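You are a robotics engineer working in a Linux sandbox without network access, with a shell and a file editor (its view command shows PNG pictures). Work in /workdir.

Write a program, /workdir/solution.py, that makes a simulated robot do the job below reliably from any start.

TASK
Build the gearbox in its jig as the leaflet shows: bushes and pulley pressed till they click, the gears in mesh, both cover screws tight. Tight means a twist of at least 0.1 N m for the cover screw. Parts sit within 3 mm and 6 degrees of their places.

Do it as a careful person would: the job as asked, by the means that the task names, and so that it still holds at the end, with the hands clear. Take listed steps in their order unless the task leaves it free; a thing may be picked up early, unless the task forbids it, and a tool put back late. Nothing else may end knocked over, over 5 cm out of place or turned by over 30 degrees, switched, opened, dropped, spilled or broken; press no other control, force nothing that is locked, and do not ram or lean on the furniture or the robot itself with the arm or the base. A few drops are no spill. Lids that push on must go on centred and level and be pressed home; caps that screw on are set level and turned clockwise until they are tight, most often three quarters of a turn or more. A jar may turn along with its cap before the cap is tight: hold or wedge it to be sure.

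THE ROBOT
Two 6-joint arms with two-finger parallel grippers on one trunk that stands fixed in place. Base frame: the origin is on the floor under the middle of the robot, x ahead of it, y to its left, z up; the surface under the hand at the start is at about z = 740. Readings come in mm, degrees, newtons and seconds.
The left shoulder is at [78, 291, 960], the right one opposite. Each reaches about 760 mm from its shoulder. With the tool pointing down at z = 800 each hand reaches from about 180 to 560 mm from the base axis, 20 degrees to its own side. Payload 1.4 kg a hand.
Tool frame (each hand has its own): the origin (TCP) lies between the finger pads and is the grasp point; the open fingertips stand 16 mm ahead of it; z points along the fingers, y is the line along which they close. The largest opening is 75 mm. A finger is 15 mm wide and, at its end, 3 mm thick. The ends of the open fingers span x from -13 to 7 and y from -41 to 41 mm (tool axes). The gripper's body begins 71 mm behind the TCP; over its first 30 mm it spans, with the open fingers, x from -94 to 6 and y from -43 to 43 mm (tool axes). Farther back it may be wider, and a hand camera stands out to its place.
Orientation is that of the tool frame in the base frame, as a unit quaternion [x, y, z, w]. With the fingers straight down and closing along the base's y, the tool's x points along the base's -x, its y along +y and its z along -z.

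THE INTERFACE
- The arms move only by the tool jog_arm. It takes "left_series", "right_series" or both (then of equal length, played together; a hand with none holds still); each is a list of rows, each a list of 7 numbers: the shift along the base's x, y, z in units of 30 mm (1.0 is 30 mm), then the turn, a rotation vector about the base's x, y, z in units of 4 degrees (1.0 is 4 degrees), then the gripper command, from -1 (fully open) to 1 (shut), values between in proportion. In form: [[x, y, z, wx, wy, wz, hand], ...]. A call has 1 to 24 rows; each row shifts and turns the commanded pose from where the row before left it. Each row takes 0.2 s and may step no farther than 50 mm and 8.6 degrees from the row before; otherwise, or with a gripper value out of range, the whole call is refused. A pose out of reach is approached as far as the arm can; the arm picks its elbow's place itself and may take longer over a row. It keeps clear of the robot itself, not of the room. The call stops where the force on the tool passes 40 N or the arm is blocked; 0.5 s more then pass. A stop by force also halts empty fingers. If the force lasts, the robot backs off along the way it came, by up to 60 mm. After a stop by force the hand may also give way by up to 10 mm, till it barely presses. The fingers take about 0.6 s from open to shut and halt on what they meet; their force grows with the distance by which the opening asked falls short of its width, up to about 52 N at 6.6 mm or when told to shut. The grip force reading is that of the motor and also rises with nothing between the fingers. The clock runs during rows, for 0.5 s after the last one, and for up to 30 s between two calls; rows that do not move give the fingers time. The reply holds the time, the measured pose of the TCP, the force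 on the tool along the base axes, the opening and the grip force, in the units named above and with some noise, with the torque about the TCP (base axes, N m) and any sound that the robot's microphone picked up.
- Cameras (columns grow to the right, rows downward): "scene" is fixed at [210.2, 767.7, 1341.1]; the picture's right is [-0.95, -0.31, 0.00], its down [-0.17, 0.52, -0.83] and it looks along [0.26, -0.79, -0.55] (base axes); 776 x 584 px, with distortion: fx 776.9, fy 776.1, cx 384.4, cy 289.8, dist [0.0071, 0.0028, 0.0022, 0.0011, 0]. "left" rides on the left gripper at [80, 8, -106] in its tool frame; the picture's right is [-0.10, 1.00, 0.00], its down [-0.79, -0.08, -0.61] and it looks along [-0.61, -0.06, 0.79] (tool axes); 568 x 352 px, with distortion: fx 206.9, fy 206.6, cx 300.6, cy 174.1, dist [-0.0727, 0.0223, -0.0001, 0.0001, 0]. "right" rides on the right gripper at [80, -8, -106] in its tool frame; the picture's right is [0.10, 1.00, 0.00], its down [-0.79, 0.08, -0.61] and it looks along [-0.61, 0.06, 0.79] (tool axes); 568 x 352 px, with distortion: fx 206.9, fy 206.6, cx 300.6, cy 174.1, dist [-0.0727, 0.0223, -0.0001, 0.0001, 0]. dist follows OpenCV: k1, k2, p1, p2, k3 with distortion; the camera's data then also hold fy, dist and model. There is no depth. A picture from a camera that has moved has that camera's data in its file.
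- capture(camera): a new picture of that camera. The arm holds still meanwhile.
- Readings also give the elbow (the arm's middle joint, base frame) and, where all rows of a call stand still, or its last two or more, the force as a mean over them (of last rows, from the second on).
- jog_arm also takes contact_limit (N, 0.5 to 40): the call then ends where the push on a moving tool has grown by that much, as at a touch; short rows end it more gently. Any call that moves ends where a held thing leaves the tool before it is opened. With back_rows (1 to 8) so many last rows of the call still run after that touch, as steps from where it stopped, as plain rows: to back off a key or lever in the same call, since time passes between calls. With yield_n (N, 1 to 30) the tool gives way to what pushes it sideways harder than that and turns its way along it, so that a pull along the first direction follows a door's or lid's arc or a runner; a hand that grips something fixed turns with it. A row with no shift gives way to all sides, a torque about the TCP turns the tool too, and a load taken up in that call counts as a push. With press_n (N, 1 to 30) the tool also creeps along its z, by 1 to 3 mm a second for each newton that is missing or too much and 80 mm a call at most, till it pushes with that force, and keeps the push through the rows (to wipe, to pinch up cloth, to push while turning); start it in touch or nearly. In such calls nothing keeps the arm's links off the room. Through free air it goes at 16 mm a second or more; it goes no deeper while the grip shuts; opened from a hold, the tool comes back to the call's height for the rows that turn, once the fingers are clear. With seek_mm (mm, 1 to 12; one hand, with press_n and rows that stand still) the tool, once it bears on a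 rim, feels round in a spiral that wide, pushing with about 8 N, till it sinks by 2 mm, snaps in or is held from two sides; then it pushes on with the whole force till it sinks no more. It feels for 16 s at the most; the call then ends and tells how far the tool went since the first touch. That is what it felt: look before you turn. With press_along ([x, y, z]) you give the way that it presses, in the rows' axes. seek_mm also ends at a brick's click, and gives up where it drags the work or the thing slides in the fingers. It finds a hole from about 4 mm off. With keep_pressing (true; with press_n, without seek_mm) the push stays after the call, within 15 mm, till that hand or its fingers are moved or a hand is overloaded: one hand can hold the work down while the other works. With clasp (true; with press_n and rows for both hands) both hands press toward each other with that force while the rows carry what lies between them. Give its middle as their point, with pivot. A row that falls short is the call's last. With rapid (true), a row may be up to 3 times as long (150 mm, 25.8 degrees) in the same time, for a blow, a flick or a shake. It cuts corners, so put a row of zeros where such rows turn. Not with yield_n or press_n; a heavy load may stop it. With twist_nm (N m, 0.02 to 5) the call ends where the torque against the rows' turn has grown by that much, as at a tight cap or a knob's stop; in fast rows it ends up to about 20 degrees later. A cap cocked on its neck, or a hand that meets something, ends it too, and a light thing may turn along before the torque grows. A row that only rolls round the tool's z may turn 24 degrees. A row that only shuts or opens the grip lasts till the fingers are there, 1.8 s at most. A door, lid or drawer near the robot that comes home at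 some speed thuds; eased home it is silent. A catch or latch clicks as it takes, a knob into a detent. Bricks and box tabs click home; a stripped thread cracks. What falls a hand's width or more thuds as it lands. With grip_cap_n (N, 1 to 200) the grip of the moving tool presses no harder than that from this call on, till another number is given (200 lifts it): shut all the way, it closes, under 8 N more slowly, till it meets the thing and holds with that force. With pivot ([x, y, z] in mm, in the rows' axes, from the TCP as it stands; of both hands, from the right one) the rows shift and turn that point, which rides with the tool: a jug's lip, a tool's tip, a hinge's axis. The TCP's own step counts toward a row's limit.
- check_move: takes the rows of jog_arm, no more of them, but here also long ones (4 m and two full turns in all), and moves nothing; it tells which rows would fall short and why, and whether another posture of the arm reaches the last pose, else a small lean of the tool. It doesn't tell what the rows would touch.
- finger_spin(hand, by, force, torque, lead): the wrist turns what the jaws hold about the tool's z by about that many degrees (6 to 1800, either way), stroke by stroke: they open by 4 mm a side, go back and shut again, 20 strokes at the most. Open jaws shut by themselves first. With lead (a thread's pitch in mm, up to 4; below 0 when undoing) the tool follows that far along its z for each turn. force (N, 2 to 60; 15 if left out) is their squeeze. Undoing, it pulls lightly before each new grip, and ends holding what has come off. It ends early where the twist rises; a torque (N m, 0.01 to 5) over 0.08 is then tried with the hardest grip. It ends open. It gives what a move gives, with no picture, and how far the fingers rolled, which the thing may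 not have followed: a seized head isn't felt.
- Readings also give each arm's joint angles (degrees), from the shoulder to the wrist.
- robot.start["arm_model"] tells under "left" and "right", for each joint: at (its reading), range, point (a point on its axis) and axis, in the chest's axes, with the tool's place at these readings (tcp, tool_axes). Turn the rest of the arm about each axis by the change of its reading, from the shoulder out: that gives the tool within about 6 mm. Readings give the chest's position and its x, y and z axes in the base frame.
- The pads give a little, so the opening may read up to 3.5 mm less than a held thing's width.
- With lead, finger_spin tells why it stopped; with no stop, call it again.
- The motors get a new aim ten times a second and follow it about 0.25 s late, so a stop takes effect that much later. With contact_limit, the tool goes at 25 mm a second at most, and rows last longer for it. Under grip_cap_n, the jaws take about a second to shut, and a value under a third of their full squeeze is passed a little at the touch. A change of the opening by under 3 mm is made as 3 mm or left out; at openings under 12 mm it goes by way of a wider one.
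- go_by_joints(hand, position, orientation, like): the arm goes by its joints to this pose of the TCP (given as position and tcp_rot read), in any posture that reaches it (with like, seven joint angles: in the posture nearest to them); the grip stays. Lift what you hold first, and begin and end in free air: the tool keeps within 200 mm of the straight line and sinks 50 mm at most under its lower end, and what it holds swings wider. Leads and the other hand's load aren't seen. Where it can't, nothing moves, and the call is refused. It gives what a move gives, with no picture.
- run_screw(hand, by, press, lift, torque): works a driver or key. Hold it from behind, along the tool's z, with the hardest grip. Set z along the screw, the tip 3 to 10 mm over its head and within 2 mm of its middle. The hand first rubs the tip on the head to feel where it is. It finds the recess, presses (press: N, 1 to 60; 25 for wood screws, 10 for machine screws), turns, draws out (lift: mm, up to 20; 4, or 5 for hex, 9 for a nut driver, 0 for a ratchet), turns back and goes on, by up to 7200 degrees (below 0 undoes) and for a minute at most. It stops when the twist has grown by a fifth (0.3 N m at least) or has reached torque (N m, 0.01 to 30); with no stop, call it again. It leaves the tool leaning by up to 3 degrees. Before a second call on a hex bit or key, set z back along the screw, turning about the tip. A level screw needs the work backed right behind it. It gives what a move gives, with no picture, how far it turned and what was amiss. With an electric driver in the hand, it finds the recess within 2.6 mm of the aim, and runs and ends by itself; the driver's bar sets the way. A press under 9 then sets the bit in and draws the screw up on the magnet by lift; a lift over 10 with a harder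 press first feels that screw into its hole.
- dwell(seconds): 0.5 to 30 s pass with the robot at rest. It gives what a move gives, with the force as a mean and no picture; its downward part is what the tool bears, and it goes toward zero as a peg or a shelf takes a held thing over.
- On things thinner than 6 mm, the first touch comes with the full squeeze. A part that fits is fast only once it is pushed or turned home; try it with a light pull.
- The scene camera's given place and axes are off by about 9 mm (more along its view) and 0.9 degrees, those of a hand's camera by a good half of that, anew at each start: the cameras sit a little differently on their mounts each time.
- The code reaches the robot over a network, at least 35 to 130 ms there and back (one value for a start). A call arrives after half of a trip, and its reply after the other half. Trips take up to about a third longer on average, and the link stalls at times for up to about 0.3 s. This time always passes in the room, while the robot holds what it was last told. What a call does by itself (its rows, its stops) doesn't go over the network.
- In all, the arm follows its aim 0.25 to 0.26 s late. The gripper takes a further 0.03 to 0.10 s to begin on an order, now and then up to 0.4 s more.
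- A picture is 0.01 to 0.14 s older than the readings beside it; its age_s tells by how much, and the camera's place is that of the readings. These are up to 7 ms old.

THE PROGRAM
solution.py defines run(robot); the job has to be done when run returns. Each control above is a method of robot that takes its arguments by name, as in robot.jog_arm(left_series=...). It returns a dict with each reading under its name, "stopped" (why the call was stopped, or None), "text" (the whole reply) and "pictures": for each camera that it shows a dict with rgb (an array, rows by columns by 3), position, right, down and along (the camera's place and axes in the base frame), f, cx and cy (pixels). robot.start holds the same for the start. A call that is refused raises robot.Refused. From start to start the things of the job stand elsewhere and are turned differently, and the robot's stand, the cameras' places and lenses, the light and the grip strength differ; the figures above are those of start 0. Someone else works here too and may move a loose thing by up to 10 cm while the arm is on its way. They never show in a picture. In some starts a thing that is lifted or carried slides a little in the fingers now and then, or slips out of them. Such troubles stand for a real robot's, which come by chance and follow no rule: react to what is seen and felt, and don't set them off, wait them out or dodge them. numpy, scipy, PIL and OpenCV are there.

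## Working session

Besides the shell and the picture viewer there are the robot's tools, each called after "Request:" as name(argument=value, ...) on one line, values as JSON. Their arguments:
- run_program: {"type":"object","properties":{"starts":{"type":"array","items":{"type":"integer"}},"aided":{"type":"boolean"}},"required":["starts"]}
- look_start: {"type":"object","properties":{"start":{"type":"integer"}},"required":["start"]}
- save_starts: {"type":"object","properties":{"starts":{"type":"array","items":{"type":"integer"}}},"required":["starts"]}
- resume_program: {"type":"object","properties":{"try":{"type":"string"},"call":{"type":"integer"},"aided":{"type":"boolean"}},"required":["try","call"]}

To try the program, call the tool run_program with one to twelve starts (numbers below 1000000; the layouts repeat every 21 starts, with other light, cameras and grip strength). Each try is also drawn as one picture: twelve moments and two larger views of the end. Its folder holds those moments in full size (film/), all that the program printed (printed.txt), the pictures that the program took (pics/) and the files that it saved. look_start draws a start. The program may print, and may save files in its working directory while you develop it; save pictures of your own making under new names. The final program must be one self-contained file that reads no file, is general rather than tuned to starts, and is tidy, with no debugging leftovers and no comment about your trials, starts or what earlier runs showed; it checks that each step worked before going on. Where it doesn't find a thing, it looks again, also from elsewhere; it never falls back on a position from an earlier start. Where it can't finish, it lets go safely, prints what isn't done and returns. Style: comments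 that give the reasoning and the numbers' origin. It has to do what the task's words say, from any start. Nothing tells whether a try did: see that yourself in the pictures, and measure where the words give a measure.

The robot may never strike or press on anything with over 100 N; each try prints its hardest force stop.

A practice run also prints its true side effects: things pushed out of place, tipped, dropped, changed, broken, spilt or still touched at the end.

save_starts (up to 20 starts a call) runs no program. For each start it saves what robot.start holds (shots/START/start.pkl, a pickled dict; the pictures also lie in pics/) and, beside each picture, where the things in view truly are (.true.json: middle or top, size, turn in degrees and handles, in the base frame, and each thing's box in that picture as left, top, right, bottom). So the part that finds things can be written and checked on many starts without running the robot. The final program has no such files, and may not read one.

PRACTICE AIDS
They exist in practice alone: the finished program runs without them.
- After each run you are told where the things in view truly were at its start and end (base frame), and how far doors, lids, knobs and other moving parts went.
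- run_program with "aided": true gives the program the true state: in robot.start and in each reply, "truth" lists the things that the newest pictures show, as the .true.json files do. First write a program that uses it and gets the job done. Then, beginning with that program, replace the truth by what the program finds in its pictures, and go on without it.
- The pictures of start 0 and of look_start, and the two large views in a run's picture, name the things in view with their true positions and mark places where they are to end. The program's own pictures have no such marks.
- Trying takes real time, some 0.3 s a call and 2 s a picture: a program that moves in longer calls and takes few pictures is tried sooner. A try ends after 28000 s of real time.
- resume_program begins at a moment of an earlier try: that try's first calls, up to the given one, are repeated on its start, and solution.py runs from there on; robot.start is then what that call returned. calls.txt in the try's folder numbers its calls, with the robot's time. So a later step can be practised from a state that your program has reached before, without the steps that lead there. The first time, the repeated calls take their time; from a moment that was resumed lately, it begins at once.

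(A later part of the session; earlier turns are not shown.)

Request:
run_program(starts=[100,101,102,103,104,105,106,107,108,109,110,111])

```text
start 100: the program ran to its end; ended at 1328 s after 701 calls; force stops 9, the hardest at 40 N; side effects: none; picture: runs/036_start100/film.png
truly, at the start (base frame, mm): gearbox case middle [429.0, 146.0, 753.0], turned -93.0 degrees; stepped shaft middle [430.0, -260.0, 774.0], turned -90.0 degrees; short shaft middle [465.0, -260.0, 767.0], turned -90.0 degrees; black shaft middle [500.0, -260.0, 777.0], turned -90.0 degrees; brass pinion middle [479.0, -91.0, 753.0], turned 139.0 degrees; cream double gear middle [460.0, 18.0, 753.0], turned 153.0 degrees; gear spacer middle [461.0, -326.0, 744.0], turned -29.0 degrees; blue gear middle [488.0, -178.0, 748.0], turned 45.0 degrees; gearbox cover middle [537.0, 167.0, 751.0], turned -88.0 degrees; flanged bush middle [703.0, -64.0, 747.0], turned -115.0 degrees; flanged bush middle [544.0, -310.0, 747.0], turned -32.0 degrees; flanged bush middle [424.0, -42.0, 747.0], turned 48.0 degrees; cover screw middle [356.0, -132.0, 742.0], turned 165.0 degrees; cover screw middle [656.0, 19.0, 744.0], turned -39.0 degrees; red pulley middle [689.0, 157.0, 747.0], turned 72.0 degrees; long socket screw middle [434.0, -372.0, 806.0], turned -90.0 degrees
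truly, at the end (base frame, mm): gearbox case middle [590.0, -60.0, 763.0], turned -90.0 degrees; stepped shaft middle [430.0, -260.0, 774.0], turned -90.0 degrees; short shaft middle [465.0, -260.0, 767.0], turned -90.0 degrees; black shaft middle [500.0, -260.0, 777.0], turned -90.0 degrees; brass pinion middle [479.0, -91.0, 753.0], turned 139.0 degrees; cream double gear middle [460.0, 18.0, 753.0], turned 153.0 degrees; gear spacer middle [461.0, -326.0, 744.0], turned -29.0 degrees; blue gear middle [488.0, -178.0, 748.0], turned 45.0 degrees; gearbox cover middle [537.0, 167.0, 751.0], turned -88.0 degrees; flanged bush middle [703.0, -64.0, 747.0], turned -115.0 degrees; flanged bush middle [573.0, -75.0, 765.0], turned 101.0 degrees; flanged bush middle [590.0, -28.0, 759.0], turned 37.0 degrees; cover screw middle [356.0, -132.0, 742.0], turned 165.0 degrees; cover screw middle [383.0, 14.0, 744.0], turned 126.0 degrees; red pulley middle [689.0, 157.0, 747.0], turned 72.0 degrees; long socket screw middle [434.0, -372.0, 806.0], turned -90.0 degrees
Trying again: the bush is no longer where it was.
Trying again: the bush did not click.
Trying again: the bush is not between the fingers.
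Trying again: not to be found: bush.
Trying again: not to be found: bush.
Trying again: not to be found: bush.
Trying again: not to be found: bush.
Trying again: not to be found: bush.
Gave up: not to be found: bush. Not done: bush, bush, stepped shaft, short shaft, black shaft, cream gear, pinion, spacer, blue gear, cover, screw, screw, pulley

start 101: the program ran to its end; ended at 1028 s after 593 calls; force stops 0; side effects: none; picture: runs/036_start101/film.png
truly, at the start (base frame, mm): gearbox case middle [314.0, 151.0, 753.0], turned -90.0 degrees; stepped shaft middle [330.0, -260.0, 774.0], turned -90.0 degrees; short shaft middle [365.0, -260.0, 767.0], turned -90.0 degrees; black shaft middle [400.0, -260.0, 777.0], turned -90.0 degrees; brass pinion middle [342.0, -75.0, 753.0], turned 143.0 degrees; cream double gear middle [333.0, -164.0, 753.0], turned -133.0 degrees; gear spacer middle [408.0, -171.0, 744.0], turned 63.0 degrees; blue gear middle [577.0, -47.0, 748.0], turned -101.0 degrees; gearbox cover middle [408.0, 142.0, 751.0], turned -86.0 degrees; flanged bush middle [494.0, 123.0, 747.0], turned -28.0 degrees; flanged bush middle [400.0, -299.0, 747.0], turned -127.0 degrees; flanged bush middle [371.0, -337.0, 747.0], turned -92.0 degrees; cover screw middle [470.0, -223.0, 744.0], turned 165.0 degrees; cover screw middle [547.0, -308.0, 744.0], turned 38.0 degrees; red pulley middle [617.0, 157.0, 747.0], turned 8.0 degrees; long socket screw middle [334.0, -372.0, 806.0], turned -90.0 degrees
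truly, at the end (base frame, mm): gearbox case middle [490.0, -60.0, 763.0], turned -90.0 degrees; stepped shaft middle [330.0, -260.0, 774.0], turned -90.0 degrees; short shaft middle [365.0, -260.0, 767.0], turned -90.0 degrees; black shaft middle [400.0, -260.0, 777.0], turned -90.0 degrees; brass pinion middle [342.0, -75.0, 753.0], turned 143.0 degrees; cream double gear middle [333.0, -164.0, 753.0], turned -133.0 degrees; gear spacer middle [408.0, -171.0, 744.0], turned 63.0 degrees; blue gear middle [577.0, -47.0, 748.0], turned -101.0 degrees; gearbox cover middle [408.0, 142.0, 751.0], turned -86.0 degrees; flanged bush middle [490.0, -28.0, 759.0], turned -46.0 degrees; flanged bush middle [490.0, -60.0, 759.0], turned -94.0 degrees; flanged bush middle [473.0, -88.0, 765.0], turned 119.0 degrees; cover screw middle [470.0, -223.0, 744.0], turned 165.0 degrees; cover screw middle [547.0, -308.0, 744.0], turned 38.0 degrees; red pulley middle [617.0, 157.0, 747.0], turned 8.0 degrees; long socket screw middle [334.0, -372.0, 806.0], turned -90.0 degrees
Trying again: the bush did not click.
Trying again: the bush is no longer where it was.
Trying again: not to be found: bush.
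Trying again: not to be found: bush.
Trying again: not to be found: bush.
Trying again: not to be found: bush.
Trying again: not to be found: bush.
Gave up: not to be found: bush. Not done: bush, stepped shaft, short shaft, black shaft, cream gear, pinion, spacer, blue gear, cover, screw, screw, pulley

start 102: the program ran to its end; ended at 1514 s after 981 calls; force stops 0; side effects: none; picture: runs/036_start102/film.png
truly, at the start (base frame, mm): gearbox case middle [426.0, 138.0, 753.0], turned 105.0 degrees; stepped shaft middle [430.0, -260.0, 774.0], turned -90.0 degrees; short shaft middle [465.0, -260.0, 767.0], turned -90.0 degrees; black shaft middle [500.0, -260.0, 777.0], turned -90.0 degrees; brass pinion middle [509.0, -57.0, 753.0], turned 90.0 degrees; cream double gear middle [378.0, -19.0, 753.0], turned 87.0 degrees; gear spacer middle [484.0, -191.0, 744.0], turned -31.0 degrees; blue gear middle [662.0, -313.0, 748.0], turned 73.0 degrees; gearbox cover middle [575.0, 134.0, 751.0], turned 86.0 degrees; flanged bush middle [384.0, -323.0, 747.0], turned 81.0 degrees; flanged bush middle [441.0, -154.0, 747.0], turned 75.0 degrees; flanged bush middle [449.0, -210.0, 747.0], turned 141.0 degrees; cover screw middle [490.0, -301.0, 744.0], turned 156.0 degrees; cover screw middle [442.0, 23.0, 744.0], turned -3.0 degrees; red pulley middle [447.0, -24.0, 747.0], turned 85.0 degrees; long socket screw middle [434.0, -372.0, 806.0], turned -90.0 degrees
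truly, at the end (base frame, mm): gearbox case middle [590.0, -60.0, 763.0], turned 90.0 degrees; stepped shaft middle [590.0, -28.0, 782.0], turned -69.0 degrees; short shaft middle [590.0, -60.0, 775.0], turned -69.0 degrees; black shaft middle [590.0, -91.0, 785.0], turned -84.0 degrees; brass pinion middle [590.0, -27.0, 779.0], turned 79.0 degrees; cream double gear middle [590.0, -59.0, 779.0], turned 36.0 degrees; gear spacer middle [590.0, -92.0, 771.0], turned -24.0 degrees; blue gear middle [590.0, -91.0, 784.0], turned 101.0 degrees; gearbox cover middle [590.0, -59.0, 787.0], turned 90.0 degrees; flanged bush middle [590.0, -92.0, 759.0], turned 100.0 degrees; cover screw middle [590.0, -125.0, 786.0], turned -37.0 degrees; cover screw middle [590.0, 5.0, 786.0], turned 15.0 degrees; red pulley middle [590.0, -27.0, 808.0], turned 78.0 degrees; long socket screw middle [434.0, -372.0, 806.0], turned -90.0 degrees; long socket screw middle [466.0, -372.0, 806.0], turned -90.0 degrees; guide column middle [435.0, -440.0, 794.0], turned -90.0 degrees
The gearbox is built.

start 103: the program ran to its end; ended at 1221 s after 717 calls; force stops 0; side effects: none; picture: runs/036_start103/film.png
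truly, at the start (base frame, mm): gearbox case middle [374.0, 175.0, 753.0], turned -87.0 degrees; stepped shaft middle [330.0, -160.0, 774.0], turned -90.0 degrees; short shaft middle [365.0, -160.0, 767.0], turned -90.0 degrees; black shaft middle [400.0, -160.0, 777.0], turned -90.0 degrees; brass pinion middle [485.0, -100.0, 753.0], turned 114.0 degrees; cream double gear middle [371.0, 53.0, 753.0], turned 27.0 degrees; gear spacer middle [535.0, -71.0, 744.0], turned 139.0 degrees; blue gear middle [350.0, -29.0, 748.0], turned 30.0 degrees; gearbox cover middle [504.0, 253.0, 751.0], turned -14.0 degrees; flanged bush middle [622.0, 68.0, 747.0], turned 36.0 degrees; flanged bush middle [418.0, -67.0, 747.0], turned -73.0 degrees; flanged bush middle [334.0, -97.0, 747.0], turned -148.0 degrees; cover screw middle [283.0, -62.0, 744.0], turned 130.0 degrees; cover screw middle [418.0, -108.0, 744.0], turned -116.0 degrees; red pulley middle [605.0, -19.0, 747.0], turned -160.0 degrees; long socket screw middle [334.0, -272.0, 806.0], turned -90.0 degrees
truly, at the end (base frame, mm): gearbox case middle [490.0, 40.0, 763.0], turned -90.0 degrees; stepped shaft middle [490.0, 72.0, 782.0], turned -59.0 degrees; short shaft middle [490.0, 40.0, 775.0], turned -60.0 degrees; black shaft middle [489.0, 8.0, 785.0], turned -80.0 degrees; brass pinion middle [490.0, 72.0, 779.0], turned 137.0 degrees; cream double gear middle [490.0, 40.0, 779.0], turned -2.0 degrees; blue gear middle [489.0, 8.0, 784.0], turned 41.0 degrees; gearbox cover middle [490.0, 40.0, 787.0], turned -91.0 degrees; flanged bush middle [490.0, 72.0, 759.0], turned 44.0 degrees; cover screw middle [490.0, -25.0, 786.0], turned 44.0 degrees; cover screw middle [490.0, 105.0, 786.0], turned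 4.0 degrees; red pulley middle [490.0, 72.0, 808.0], turned -137.0 degrees; guide column middle [335.0, -340.0, 794.0], turned -90.0 degrees; long socket screw middle [334.0, -272.0, 806.0], turned -90.0 degrees; blue hex key middle [426.0, -272.0, 797.0], turned -90.0 degrees; long socket screw middle [366.0, -272.0, 806.0], turned -90.0 degrees
The gearbox is built.

start 104: the program ran to its end; ended at 1667 s after 1066 calls; force stops 0; side effects: none; picture: runs/036_start104/film.png
truly, at the start (base frame, mm): gearbox case middle [468.0, 135.0, 753.0], turned -78.0 degrees; stepped shaft middle [430.0, -210.0, 774.0], turned -90.0 degrees; short shaft middle [465.0, -210.0, 767.0], turned -90.0 degrees; black shaft middle [500.0, -210.0, 777.0], turned -90.0 degrees; brass pinion middle [409.0, 249.0, 753.0], turned -142.0 degrees; cream double gear middle [491.0, -93.0, 753.0], turned 145.0 degrees; gear spacer middle [387.0, -251.0, 744.0], turned -147.0 degrees; blue gear middle [687.0, -79.0, 748.0], turned 161.0 degrees; gearbox cover middle [607.0, 197.0, 751.0], turned 120.0 degrees; flanged bush middle [384.0, -111.0, 747.0], turned -15.0 degrees; flanged bush middle [436.0, -263.0, 747.0], turned 154.0 degrees; flanged bush middle [704.0, -142.0, 747.0], turned -5.0 degrees; cover screw middle [441.0, -156.0, 744.0], turned 109.0 degrees; cover screw middle [660.0, -299.0, 744.0], turned 148.0 degrees; red pulley middle [558.0, -144.0, 747.0], turned 3.0 degrees; long socket screw middle [434.0, -322.0, 806.0], turned -90.0 degrees
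truly, at the end (base frame, mm): gearbox case middle [590.0, -10.0, 763.0], turned -90.0 degrees; stepped shaft middle [590.0, 22.0, 782.0], turned -71.0 degrees; short shaft middle [590.0, -10.0, 775.0], turned -69.0 degrees; black shaft middle [590.0, -42.0, 785.0], turned -69.0 degrees; brass pinion middle [590.0, 22.0, 779.0], turned -166.0 degrees; cream double gear middle [590.0, -10.0, 779.0], turned 170.0 degrees; blue gear middle [590.0, -42.0, 784.0], turned 164.0 degrees; gearbox cover middle [590.0, -9.0, 787.0], turned 89.0 degrees; flanged bush middle [590.0, -42.0, 759.0], turned -167.0 degrees; cover screw middle [590.0, 55.0, 786.0], turned -46.0 degrees; cover screw middle [590.0, -75.0, 786.0], turned -34.0 degrees; red pulley middle [590.0, 22.0, 808.0], turned 30.0 degrees; long socket screw middle [434.0, -322.0, 806.0], turned -90.0 degrees; guide column middle [435.0, -390.0, 794.0], turned -90.0 degrees; long socket screw middle [466.0, -322.0, 806.0], turned -90.0 degrees; guide column middle [480.0, -390.0, 794.0], turned -90.0 degrees
Trying again: the screw is not between the fingers.
The gearbox is built.

start 105: the program ran to its end; ended at 1555 s after 983 calls; force stops 0; side effects: none; picture: runs/036_start105/film.png
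truly, at the start (base frame, mm): gearbox case middle [391.0, 157.0, 753.0], turned -94.0 degrees; stepped shaft middle [380.0, -160.0, 774.0], turned -90.0 degrees; short shaft middle [415.0, -160.0, 767.0], turned -90.0 degrees; black shaft middle [450.0, -160.0, 777.0], turned -90.0 degrees; brass pinion middle [394.0, -211.0, 753.0], turned 7.0 degrees; cream double gear middle [415.0, 25.0, 753.0], turned 174.0 degrees; gear spacer middle [403.0, -34.0, 744.0], turned 98.0 degrees; blue gear middle [612.0, -216.0, 748.0], turned -130.0 degrees; gearbox cover middle [556.0, 287.0, 751.0], turned 40.0 degrees; flanged bush middle [338.0, -68.0, 747.0], turned -143.0 degrees; flanged bush middle [347.0, 279.0, 747.0], turned 52.0 degrees; flanged bush middle [534.0, -105.0, 747.0], turned -109.0 degrees; cover screw middle [457.0, 132.0, 744.0], turned 156.0 degrees; cover screw middle [626.0, 36.0, 744.0], turned -154.0 degrees; red pulley middle [584.0, 177.0, 747.0], turned 82.0 degrees; slide table middle [376.0, -490.0, 761.0], turned -90.0 degrees
truly, at the end (base frame, mm): gearbox case middle [540.0, 40.0, 763.0], turned -90.0 degrees; short shaft middle [540.0, 40.0, 775.0], turned -68.0 degrees; black shaft middle [540.0, 8.0, 785.0], turned -79.0 degrees; brass pinion middle [540.0, 72.0, 779.0], turned 51.0 degrees; cream double gear middle [540.0, 40.0, 779.0], turned -158.0 degrees; blue gear middle [540.0, 8.0, 784.0], turned -100.0 degrees; gearbox cover middle [540.0, 40.0, 787.0], turned -91.0 degrees; flanged bush middle [540.0, 72.0, 759.0], turned -74.0 degrees; cover screw middle [540.0, 105.0, 786.0], turned -42.0 degrees; cover screw middle [540.0, -25.0, 786.0], turned -65.0 degrees; red pulley middle [540.0, 72.0, 808.0], turned 66.0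 degrees; guide column middle [385.0, -340.0, 794.0], turned -90.0 degrees; long socket screw middle [384.0, -272.0, 806.0], turned -90.0 degrees; long socket screw middle [416.0, -272.0, 806.0], turned -90.0 degrees; guide column middle [430.0, -340.0, 794.0], turned -90.0 degrees; blue hex key middle [476.0, -272.0, 797.0], turned -90.0 degrees
Trying again: the spacer is no longer where it was.
Trying again: the screw would not go in.
The gearbox is built.

start 106: the program ran to its end; ended at 1797 s after 1127 calls; force stops 0; side effects: none; picture: runs/036_start106/film.png
truly, at the start (base frame, mm): gearbox case middle [411.0, 159.0, 753.0], turned -96.0 degrees; stepped shaft middle [430.0, -210.0, 774.0], turned -90.0 degrees; short shaft middle [465.0, -210.0, 767.0], turned -90.0 degrees; black shaft middle [500.0, -210.0, 777.0], turned -90.0 degrees; brass pinion middle [670.0, -70.0, 753.0], turned 168.0 degrees; cream double gear middle [424.0, -41.0, 753.0], turned -55.0 degrees; gear spacer middle [473.0, 79.0, 744.0], turned -139.0 degrees; blue gear middle [633.0, -266.0, 748.0], turned 18.0 degrees; gearbox cover middle [567.0, 183.0, 751.0], turned -102.0 degrees; flanged bush middle [377.0, -278.0, 747.0], turned -42.0 degrees; flanged bush middle [504.0, -57.0, 747.0], turned 131.0 degrees; flanged bush middle [481.0, 39.0, 747.0], turned -95.0 degrees; cover screw middle [537.0, -131.0, 744.0], turned 106.0 degrees; cover screw middle [526.0, 18.0, 744.0], turned -129.0 degrees; red pulley middle [655.0, 160.0, 747.0], turned -33.0 degrees; long socket screw middle [434.0, -322.0, 806.0], turned -90.0 degrees
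truly, at the end (base frame, mm): gearbox case middle [590.0, -10.0, 763.0], turned -90.0 degrees; short shaft middle [590.0, -10.0, 775.0], turned -72.0 degrees; black shaft middle [590.0, -42.0, 785.0], turned -70.0 degrees; brass pinion middle [590.0, 22.0, 779.0], turned 162.0 degrees; cream double gear middle [590.0, -9.0, 779.0], turned -96.0 degrees; blue gear middle [590.0, -42.0, 784.0], turned 46.0 degrees; gearbox cover middle [590.0, -10.0, 787.0], turned -91.0 degrees; flanged bush middle [590.0, -42.0, 759.0], turned 8.0 degrees; flanged bush middle [590.0, 22.0, 759.0], turned -98.0 degrees; cover screw middle [590.0, -75.0, 786.0], turned -21.0 degrees; cover screw middle [590.0, 55.0, 786.0], turned -24.0 degrees; red pulley middle [590.0, 22.0, 808.0], turned -50.0 degrees; long socket screw middle [434.0, -322.0, 806.0], turned -90.0 degrees; guide column middle [435.0, -390.0, 794.0], turned -90.0 degrees; long socket screw middle [466.0, -322.0, 806.0], turned -90.0 degrees; guide column middle [480.0, -390.0, 794.0], turned -90.0 degrees
Trying again: the cover is no longer where it was.
The gearbox is built.

start 107: the program ran to its end; ended at 1538 s after 981 calls; force stops 0; side effects: none; picture: runs/036_start107/film.png
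truly, at the start (base frame, mm): gearbox case middle [448.0, 194.0, 753.0], turned -90.0 degrees; stepped shaft middle [430.0, -210.0, 774.0], turned -90.0 degrees; short shaft middle [465.0, -210.0, 767.0], turned -90.0 degrees; black shaft middle [500.0, -210.0, 777.0], turned -90.0 degrees; brass pinion middle [391.0, -44.0, 753.0], turned 154.0 degrees; cream double gear middle [445.0, 45.0, 753.0], turned 90.0 degrees; gear spacer middle [436.0, -51.0, 744.0], turned -8.0 degrees; blue gear middle [473.0, -137.0, 748.0], turned -116.0 degrees; gearbox cover middle [538.0, 194.0, 751.0], turned -98.0 degrees; flanged bush middle [663.0, 99.0, 747.0], turned -3.0 degrees; flanged bush middle [709.0, -114.0, 747.0], turned -154.0 degrees; flanged bush middle [383.0, 195.0, 747.0], turned -176.0 degrees; cover screw middle [507.0, -60.0, 744.0], turned -116.0 degrees; cover screw middle [386.0, -250.0, 744.0], turned 77.0 degrees; red pulley middle [700.0, 230.0, 747.0], turned -84.0 degrees; guide column middle [435.0, -390.0, 794.0], turned -90.0 degrees
truly, at the end (base frame, mm): gearbox case middle [590.0, -10.0, 763.0], turned -90.0 degrees; stepped shaft middle [590.0, 22.0, 782.0], turned -68.0 degrees; short shaft middle [590.0, -10.0, 775.0], turned -68.0 degrees; black shaft middle [590.0, -42.0, 785.0], turned -84.0 degrees; brass pinion middle [590.0, 22.0, 779.0], turned -176.0 degrees; cream double gear middle [590.0, -10.0, 779.0], turned 52.0 degrees; blue gear middle [590.0, -42.0, 784.0], turned -122.0 degrees; gearbox cover middle [590.0, -10.0, 787.0], turned -90.0 degrees; flanged bush middle [590.0, 22.0, 759.0], turned 4.0 degrees; cover screw middle [590.0, 55.0, 786.0], turned 3.0 degrees; cover screw middle [590.0, -75.0, 786.0],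 turned -27.0 degrees; red pulley middle [590.0, 22.0, 808.0], turned -110.0 degrees; long socket screw middle [434.0, -322.0, 806.0], turned -90.0 degrees; guide column middle [435.0, -390.0, 794.0], turned -90.0 degrees; long socket screw middle [466.0, -322.0, 806.0], turned -90.0 degrees; guide column middle [480.0, -390.0, 794.0], turned -90.0 degrees
Trying again: the bush is no longer where it was.
Trying again: the cover is no longer where it was.
The gearbox is built.

start 108: the program ran to its end; ended at 1281 s after 782 calls; force stops 0; side effects: none; picture: runs/036_start108/film.png
truly, at the start (base frame, mm): gearbox case middle [338.0, 267.0, 753.0], turned -95.0 degrees; stepped shaft middle [380.0, -110.0, 774.0], turned -90.0 degrees; short shaft middle [415.0, -110.0, 767.0], turned -90.0 degrees; black shaft middle [450.0, -110.0, 777.0], turned -90.0 degrees; brass pinion middle [428.0, 127.0, 753.0], turned 134.0 degrees; cream double gear middle [425.0, -6.0, 753.0], turned 172.0 degrees; gear spacer middle [450.0, -161.0, 744.0], turned -114.0 degrees; blue gear middle [338.0, 30.0, 748.0], turned 31.0 degrees; gearbox cover middle [475.0, 293.0, 751.0], turned -162.0 degrees; flanged bush middle [533.0, -41.0, 747.0], turned -174.0 degrees; flanged bush middle [610.0, 15.0, 747.0], turned -142.0 degrees; flanged bush middle [633.0, 137.0, 747.0], turned -65.0 degrees; cover screw middle [336.0, 158.0, 744.0], turned 125.0 degrees; cover screw middle [550.0, -172.0, 744.0], turned -163.0 degrees; red pulley middle [603.0, 277.0, 747.0], turned -39.0 degrees; slide table middle [376.0, -440.0, 761.0], turned -90.0 degrees
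truly, at the end (base frame, mm): gearbox case middle [540.0, 90.0, 763.0], turned -90.0 degrees; short shaft middle [540.0, 90.0, 775.0], turned -72.0 degrees; black shaft middle [540.0, 58.0, 785.0], turned -72.0 degrees; brass pinion middle [540.0, 121.0, 779.0], turned 146.0 degrees; cream double gear middle [540.0, 89.0, 779.0], turned -159.0 degrees; blue gear middle [540.0, 58.0, 784.0], turned 45.0 degrees; gearbox cover middle [540.0, 89.0, 787.0], turned 90.0 degrees; flanged bush middle [540.0, 58.0, 759.0], turned -173.0 degrees; flanged bush middle [540.0, 122.0, 759.0], turned -70.0 degrees; cover screw middle [540.0, 155.0, 786.0], turned -110.0 degrees; cover screw middle [540.0, 25.0, 786.0], turned 70.0 degrees; red pulley middle [540.0, 122.0, 808.0], turned -57.0 degrees; guide column middle [385.0, -290.0, 794.0], turned -90.0 degrees; guide column middle [430.0, -290.0, 794.0], turned -90.0 degrees; long socket screw middle [384.0, -222.0, 806.0], turned -90.0 degrees; long socket screw middle [416.0, -222.0, 806.0], turned -90.0 degrees
Trying again: the bush is no longer where it was.
The gearbox is built.

start 109: the program ran to its end; ended at 1329 s after 813 calls; force stops 0; side effects: none; picture: runs/036_start109/film.png
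truly, at the start (base frame, mm): gearbox case middle [349.0, 323.0, 753.0], turned -7.0 degrees; stepped shaft middle [330.0, -110.0, 774.0], turned -90.0 degrees; short shaft middle [365.0, -110.0, 767.0], turned -90.0 degrees; black shaft middle [400.0, -110.0, 777.0], turned -90.0 degrees; brass pinion middle [410.0, -45.0, 753.0], turned -76.0 degrees; cream double gear middle [429.0, 230.0, 753.0], turned -41.0 degrees; gear spacer middle [413.0, 9.0, 744.0], turned -131.0 degrees; blue gear middle [324.0, 84.0, 748.0], turned -123.0 degrees; gearbox cover middle [574.0, 335.0, 751.0], turned -13.0 degrees; flanged bush middle [291.0, 162.0, 747.0], turned -3.0 degrees; flanged bush middle [340.0, -51.0, 747.0], turned -129.0 degrees; flanged bush middle [480.0, -65.0, 747.0], turned -28.0 degrees; cover screw middle [352.0, 8.0, 744.0], turned 158.0 degrees; cover screw middle [400.0, 63.0, 744.0], turned -174.0 degrees; red pulley middle [338.0, 191.0, 747.0], turned -63.0 degrees; slide table middle [326.0, -440.0, 761.0], turned -90.0 degrees
truly, at the end (base frame, mm): gearbox case middle [490.0, 90.0, 763.0], turned -90.0 degrees; short shaft middle [490.0, 91.0, 775.0], turned -60.0 degrees; black shaft middle [490.0, 59.0, 785.0], turned -71.0 degrees; brass pinion middle [490.0, 123.0, 779.0], turned -55.0 degrees; cream double gear middle [490.0, 91.0, 779.0], turned -33.0 degrees; blue gear middle [490.0, 59.0, 784.0], turned -125.0 degrees; gearbox cover middle [490.0, 91.0, 787.0], turned -90.0 degrees; flanged bush middle [490.0, 122.0, 759.0], turned 6.0 degrees; cover screw middle [490.0, 25.0, 786.0], turned -87.0 degrees; cover screw middle [490.0, 155.0, 786.0], turned 75.0 degrees; red pulley middle [490.0, 123.0, 808.0], turned -48.0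 degrees; guide column middle [335.0, -290.0, 794.0], turned -90.0 degrees; guide column middle [380.0, -290.0, 794.0], turned -90.0 degrees; long socket screw middle [334.0, -222.0, 806.0], turned -90.0 degrees; blue hex key middle [426.0, -222.0, 797.0], turned -90.0 degrees; long socket screw middle [366.0, -222.0, 806.0], turned -90.0 degrees
The gearbox is built.

start 110: the program ran to its end; ended at 1709 s after 1103 calls; force stops 0; side effects: none; picture: runs/036_start110/film.png
truly, at the start (base frame, mm): gearbox case middle [299.0, 173.0, 753.0], turned -99.0 degrees; stepped shaft middle [330.0, -210.0, 774.0], turned -90.0 degrees; short shaft middle [365.0, -210.0, 767.0], turned -90.0 degrees; black shaft middle [400.0, -210.0, 777.0], turned -90.0 degrees; brass pinion middle [411.0, -154.0, 753.0], turned -152.0 degrees; cream double gear middle [325.0, -18.0, 753.0], turned -36.0 degrees; gear spacer middle [300.0, 55.0, 744.0], turned -13.0 degrees; blue gear middle [570.0, 63.0, 748.0], turned -134.0 degrees; gearbox cover middle [499.0, 211.0, 751.0], turned -11.0 degrees; flanged bush middle [357.0, -121.0, 747.0], turned 122.0 degrees; flanged bush middle [366.0, 234.0, 747.0], turned -150.0 degrees; flanged bush middle [539.0, -267.0, 747.0], turned 53.0 degrees; cover screw middle [490.0, -157.0, 744.0], turned 147.0 degrees; cover screw middle [290.0, -124.0, 744.0], turned -165.0 degrees; red pulley middle [568.0, -49.0, 747.0], turned -54.0 degrees; long socket screw middle [334.0, -322.0, 806.0], turned -90.0 degrees
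truly, at the end (base frame, mm): gearbox case middle [490.0, -10.0, 763.0], turned -90.0 degrees; short shaft middle [490.0, -10.0, 775.0], turned -68.0 degrees; black shaft middle [490.0, -42.0, 785.0], turned -70.0 degrees; brass pinion middle [490.0, 22.0, 779.0], turned -101.0 degrees; cream double gear middle [490.0, -10.0, 779.0], turned -96.0 degrees; blue gear middle [490.0, -42.0, 784.0], turned -171.0 degrees; gearbox cover middle [490.0, -10.0, 787.0], turned -91.0 degrees; flanged bush middle [490.0, 22.0, 759.0], turned 146.0 degrees; cover screw middle [490.0, 55.0, 786.0], turned -35.0 degrees; cover screw middle [490.0, -75.0, 786.0], turned 32.0 degrees; red pulley middle [490.0, 22.0, 808.0], turned -27.0 degrees; long socket screw middle [334.0, -322.0, 806.0], turned -90.0 degrees; blue hex key middle [426.0, -322.0, 797.0], turned -90.0 degrees; long socket screw middle [366.0, -322.0, 806.0], turned -90.0 degrees; guide column middle [335.0, -390.0, 794.0], turned -90.0 degrees; guide column middle [380.0, -390.0, 794.0], turned -90.0 degrees
Trying again: the cover is no longer where it was.
Trying again: the cover would not go in.
Trying again: the cover is no longer where it was.
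The gearbox is built.

start 111: the program ran to its end; ended at 1524 s after 892 calls; force stops 0; side effects: none; picture: runs/036_start111/film.png
truly, at the start (base frame, mm): gearbox case middle [342.0, 228.0, 753.0], turned -92.0 degrees; stepped shaft middle [330.0, -160.0, 774.0], turned -90.0 degrees; short shaft middle [365.0, -160.0, 767.0], turned -90.0 degrees; black shaft middle [400.0, -160.0, 777.0], turned -90.0 degrees; brass pinion middle [307.0, -102.0, 753.0], turned -22.0 degrees; cream double gear middle [359.0, 41.0, 753.0], turned 25.0 degrees; gear spacer middle [595.0, -30.0, 744.0], turned 67.0 degrees; blue gear middle [310.0, -211.0, 748.0], turned 26.0 degrees; gearbox cover middle [428.0, 265.0, 751.0], turned -88.0 degrees; flanged bush middle [284.0, 319.0, 747.0], turned -161.0 degrees; flanged bush middle [293.0, 42.0, 747.0], turned -99.0 degrees; flanged bush middle [569.0, 91.0, 747.0], turned 134.0 degrees; cover screw middle [406.0, 155.0, 744.0], turned 92.0 degrees; cover screw middle [446.0, -90.0, 744.0], turned 135.0 degrees; red pulley middle [526.0, 198.0, 747.0], turned -62.0 degrees; guide column middle [335.0, -340.0, 794.0], turned -90.0 degrees
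truly, at the end (base frame, mm): gearbox case middle [490.0, 40.0, 763.0], turned -90.0 degrees; short shaft middle [490.0, 40.0, 775.0], turned -61.0 degrees; black shaft middle [490.0, 8.0, 785.0], turned -78.0 degrees; brass pinion middle [490.0, 72.0, 779.0], turned 22.0 degrees; cream double gear middle [490.0, 40.0, 779.0], turned 71.0 degrees; blue gear middle [490.0, 8.0, 784.0], turned 48.0 degrees; gearbox cover middle [490.0, 39.0, 787.0], turned -91.0 degrees; flanged bush middle [490.0, 72.0, 759.0], turned 120.0 degrees; cover screw middle [490.0, 105.0, 786.0], turned -16.0 degrees; cover screw middle [490.0, -25.0, 786.0], turned -34.0 degrees; red pulley middle [490.0, 72.0, 808.0], turned -78.0 degrees; guide column middle [335.0, -340.0, 794.0], turned -90.0 degrees; long socket screw middle [334.0, -272.0, 806.0], turned -90.0 degrees; blue hex key middle [426.0, -272.0, 797.0], turned -90.0 degrees; long socket screw middle [366.0, -272.0, 806.0], turned -90.0 degrees; guide column middle [380.0, -340.0, 794.0], turned -90.0 degrees
The gearbox is built.
```

```bash
cd /workdir
ls runs/036_start101 runs/036_start101/film; ls runs/036_start101/pics | grep png | tr '\n' ' ' | cut -c1-1500; grep -n capture runs/036_start101/calls.txt | awk '{printf "%s ", $1}' | sed -E 's/[0-9]+://g' | cut -c1-600; cat mc0.txt mc1.txt | grep -E "X|r\.|\.r"
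```

```text
runs/036_start101:
calls.txt
film
film.png
pics
printed.txt
solution.py

runs/036_start101/film:
00_0s.png
01_40s.png
02_65s.png
03_134s.png
04_195s.png
05_241s.png
06_339s.png
07_425s.png
08_588s.png
09_808s.png
10_898s.png
11_1028s.png
000_left.png 000_right.png 000_scene.png 003_right.png 006_right.png 008_right.png 011_right.png 014_right.png 016_right.png 019_right.png 021_right.png 025_left.png 028_left.png 030_left.png 033_left.png 036_left.png 038_left.png 041_left.png 043_left.png 045_left.png 048_left.png 051_left.png 055_right.png 057_right.png 060_right.png 062_right.png 065_right.png 067_right.png 069_right.png 074_right.png 076_right.png 078_right.png 081_right.png 091_right.png 095_left.png 097_left.png 101_left.png 104_left.png 106_left.png 108_left.png 122_left.png 132_right.png 136_right.png 138_right.png 141_right.png 143_right.png 146_right.png 148_right.png 161_right.png 174_right.png 177_right.png 179_right.png 182_right.png 184_right.png 188_right.png 190_right.png 203_right.png 213_right.png 224_right.png 232_right.png 234_right.png 235_right.png 239_right.png 242_right.png 245_left.png 247_left.png 249_left.png 251_left.png 255_right.png 257_right.png 259_right.png 261_right.png 265_left.png 267_left.png 269_left.png 271_left.png 274_right.png 276_right.png 279_right.png 281_right.png 284_left.png 286_left.png 288_left.png 290_left.png 294_right.png 296_right.png 298_right.png 300_right.png 303_left.png 306_left.png 308_left.png 310_left.png 313_right.png 315_right.png 317_right.png 320_right.png 321_right.png 323_right.png 325_right.png 328_left.png 330_left.png 332_left.png 334_left.png 338_right.png 340_right.png 342_right.png 344_right.png 347_left.png 349_left.png 351_left.png 35
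3 5 7 9 11 13 15 17 20 22 24 26 28 30 32 34 36 38 40 43 45 47 49 51 53 55 59 61 63 65 74 77 79 83 85 87 89 101 110 113 115 118 120 122 124 136 147 150 152 155 157 160 162 174 184 194 201 203 204 208 210 213 215 217 219 222 224 226 228 231 233 235 237 240 242 244 246 249 251 253 255 258 260 262 264 267 269 271 273 276 278 280 282 283 285 287 290 292 294 296 299 301 303 305 308 310 312 314 317 319 321 323 326 328 330 332 335 337 339 341 344 346 348 350 353 355 357 359 360 362 364 367 369 371 373 376 378 380 382 385 387 389 391 394 396 398 400 403 405 407 409 412 414 416 418 421 423 425 427 430 4
0 cas:.... bus:.... bus:.... bus:.... cre:.... pin:.... spa:.... blu:.... cov:.... scr:.... scr:.X.X pul:....
2 cas:.... bus:.... bus:.r.. bus:.... cre:.... pin:.... spa:.... blu:.... cov:.r.X scr:.... scr:.... pul:....
10 cas:.... bus:r..r bus:.... bus:.... cre:.... pin:.... spa:.... blu:.... cov:.... scr:.... scr:.... pul:....
14 cas:.... bus:.... bus:.... bus:.... cre:.... pin:.... spa:.... blu:.... cov:.... scr:.X.. scr:.... pul:....
16 cas:.... bus:.r.. bus:.... bus:.X.X cre:.... pin:.... spa:.... blu:.... cov:.... scr:X... scr:.... pul:....
18 cas:.... bus:.... bus:.... bus:.... cre:.... pin:.... spa:.... blu:.... cov:X... scr:.... scr:.... pul:....
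1 cas:.... bus:.... bus:.... bus:.... cre:.... pin:.rrr spa:.... blu:.... cov:.... scr:.... scr:.... pul:....
3 cas:.... bus:.... bus:.r.r bus:.... cre:.... pin:.... spa:.... blu:.... cov:.... scr:.... scr:.X.. pul:....
7 cas:.... bus:.... bus:.... bus:.... cre:.... pin:.... spa:.... blu:.... cov:.... scr:.... scr:.... pul:..XX
9 cas:.... bus:.... bus:.... bus:.X.. cre:.... pin:.... spa:.... blu:.... cov:.... scr:X.XX scr:.... pul:....
11 cas:.... bus:.... bus:.... bus:.... cre:.... pin:.... spa:.... blu:.... cov:.... scr:XX.X scr:.... pul:....
13 cas:.... bus:.... bus:.... bus:.... cre:.... pin:.... spa:.... blu:.... cov:.... scr:..X. scr:.... pul:....
```

```bash
cd /workdir; ls; ls runs | tail -20
```

```text
__pycache__
aid.py
ba.py
bad0.pkl
bad1.pkl
build.py
cal1.py
cal2.py
cal3.py
cal_0.pkl
cal_1.pkl
cal_19.pkl
cal_5.pkl
camclear.py
camclear2.py
cmpcol.py
collect.py
crop.py
d0.txt
d1.txt
d2.txt
data0.py
data1.py
data2.py
data3.py
data4.py
dev.py
dev_run.py
devlib.py
drv.py
drv2.py
drv3.py
dry.py
ed.py
ex1.py
ex10.py
ex11.py
ex12.py
ex13.py
ex14.py
ex15.py
ex16.py
ex17.py
ex18.py
ex2.py
ex3.py
ex4.py
ex5.py
ex6.py
ex7.py
ex8.py
ex9.py
fake.py
final_036.py
fing.py
fingers.pkl
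fit_finger.py
fitbox.py
jj.py
jumps.py
kin0.py
labels.pkl
lag.py
lay.py
lay2.py
m0.py
m1.py
m2.py
m3.py
m4.py
mc0.txt
mc1.txt
mc_move.py
mont.py
near.py
old_colours.py
pics
pl1.py
pl2.py
pl3.py
pl4.py
plot.py
poses0.pkl
poses1.pkl
resurvey.py
runs
samples.pkl
scr.py
seat.py
sh.py
sh2.py
shots
show.py
solution.py
src
src_bak_033
src_bak_035
src_bak_036
src_bak_ctx10
src_bak_ctx6
src_bak_ctx8
start0
startviews.pkl
strokes.py
t.py
t_find.py
t_leaf.py
t_ok.py
t_ok2.py
t_ok3.py
t_slide.py
t_swivel.py
tries.py
v
views.py
yawlog.py
035_start16
035_start17
035_start2
035_start20
035_start3
035_start7
035_start8
035_start9
036_start100
036_start101
036_start102
036_start103
036_start104
036_start105
036_start106
036_start107
036_start108
036_start109
036_start110
036_start111
```

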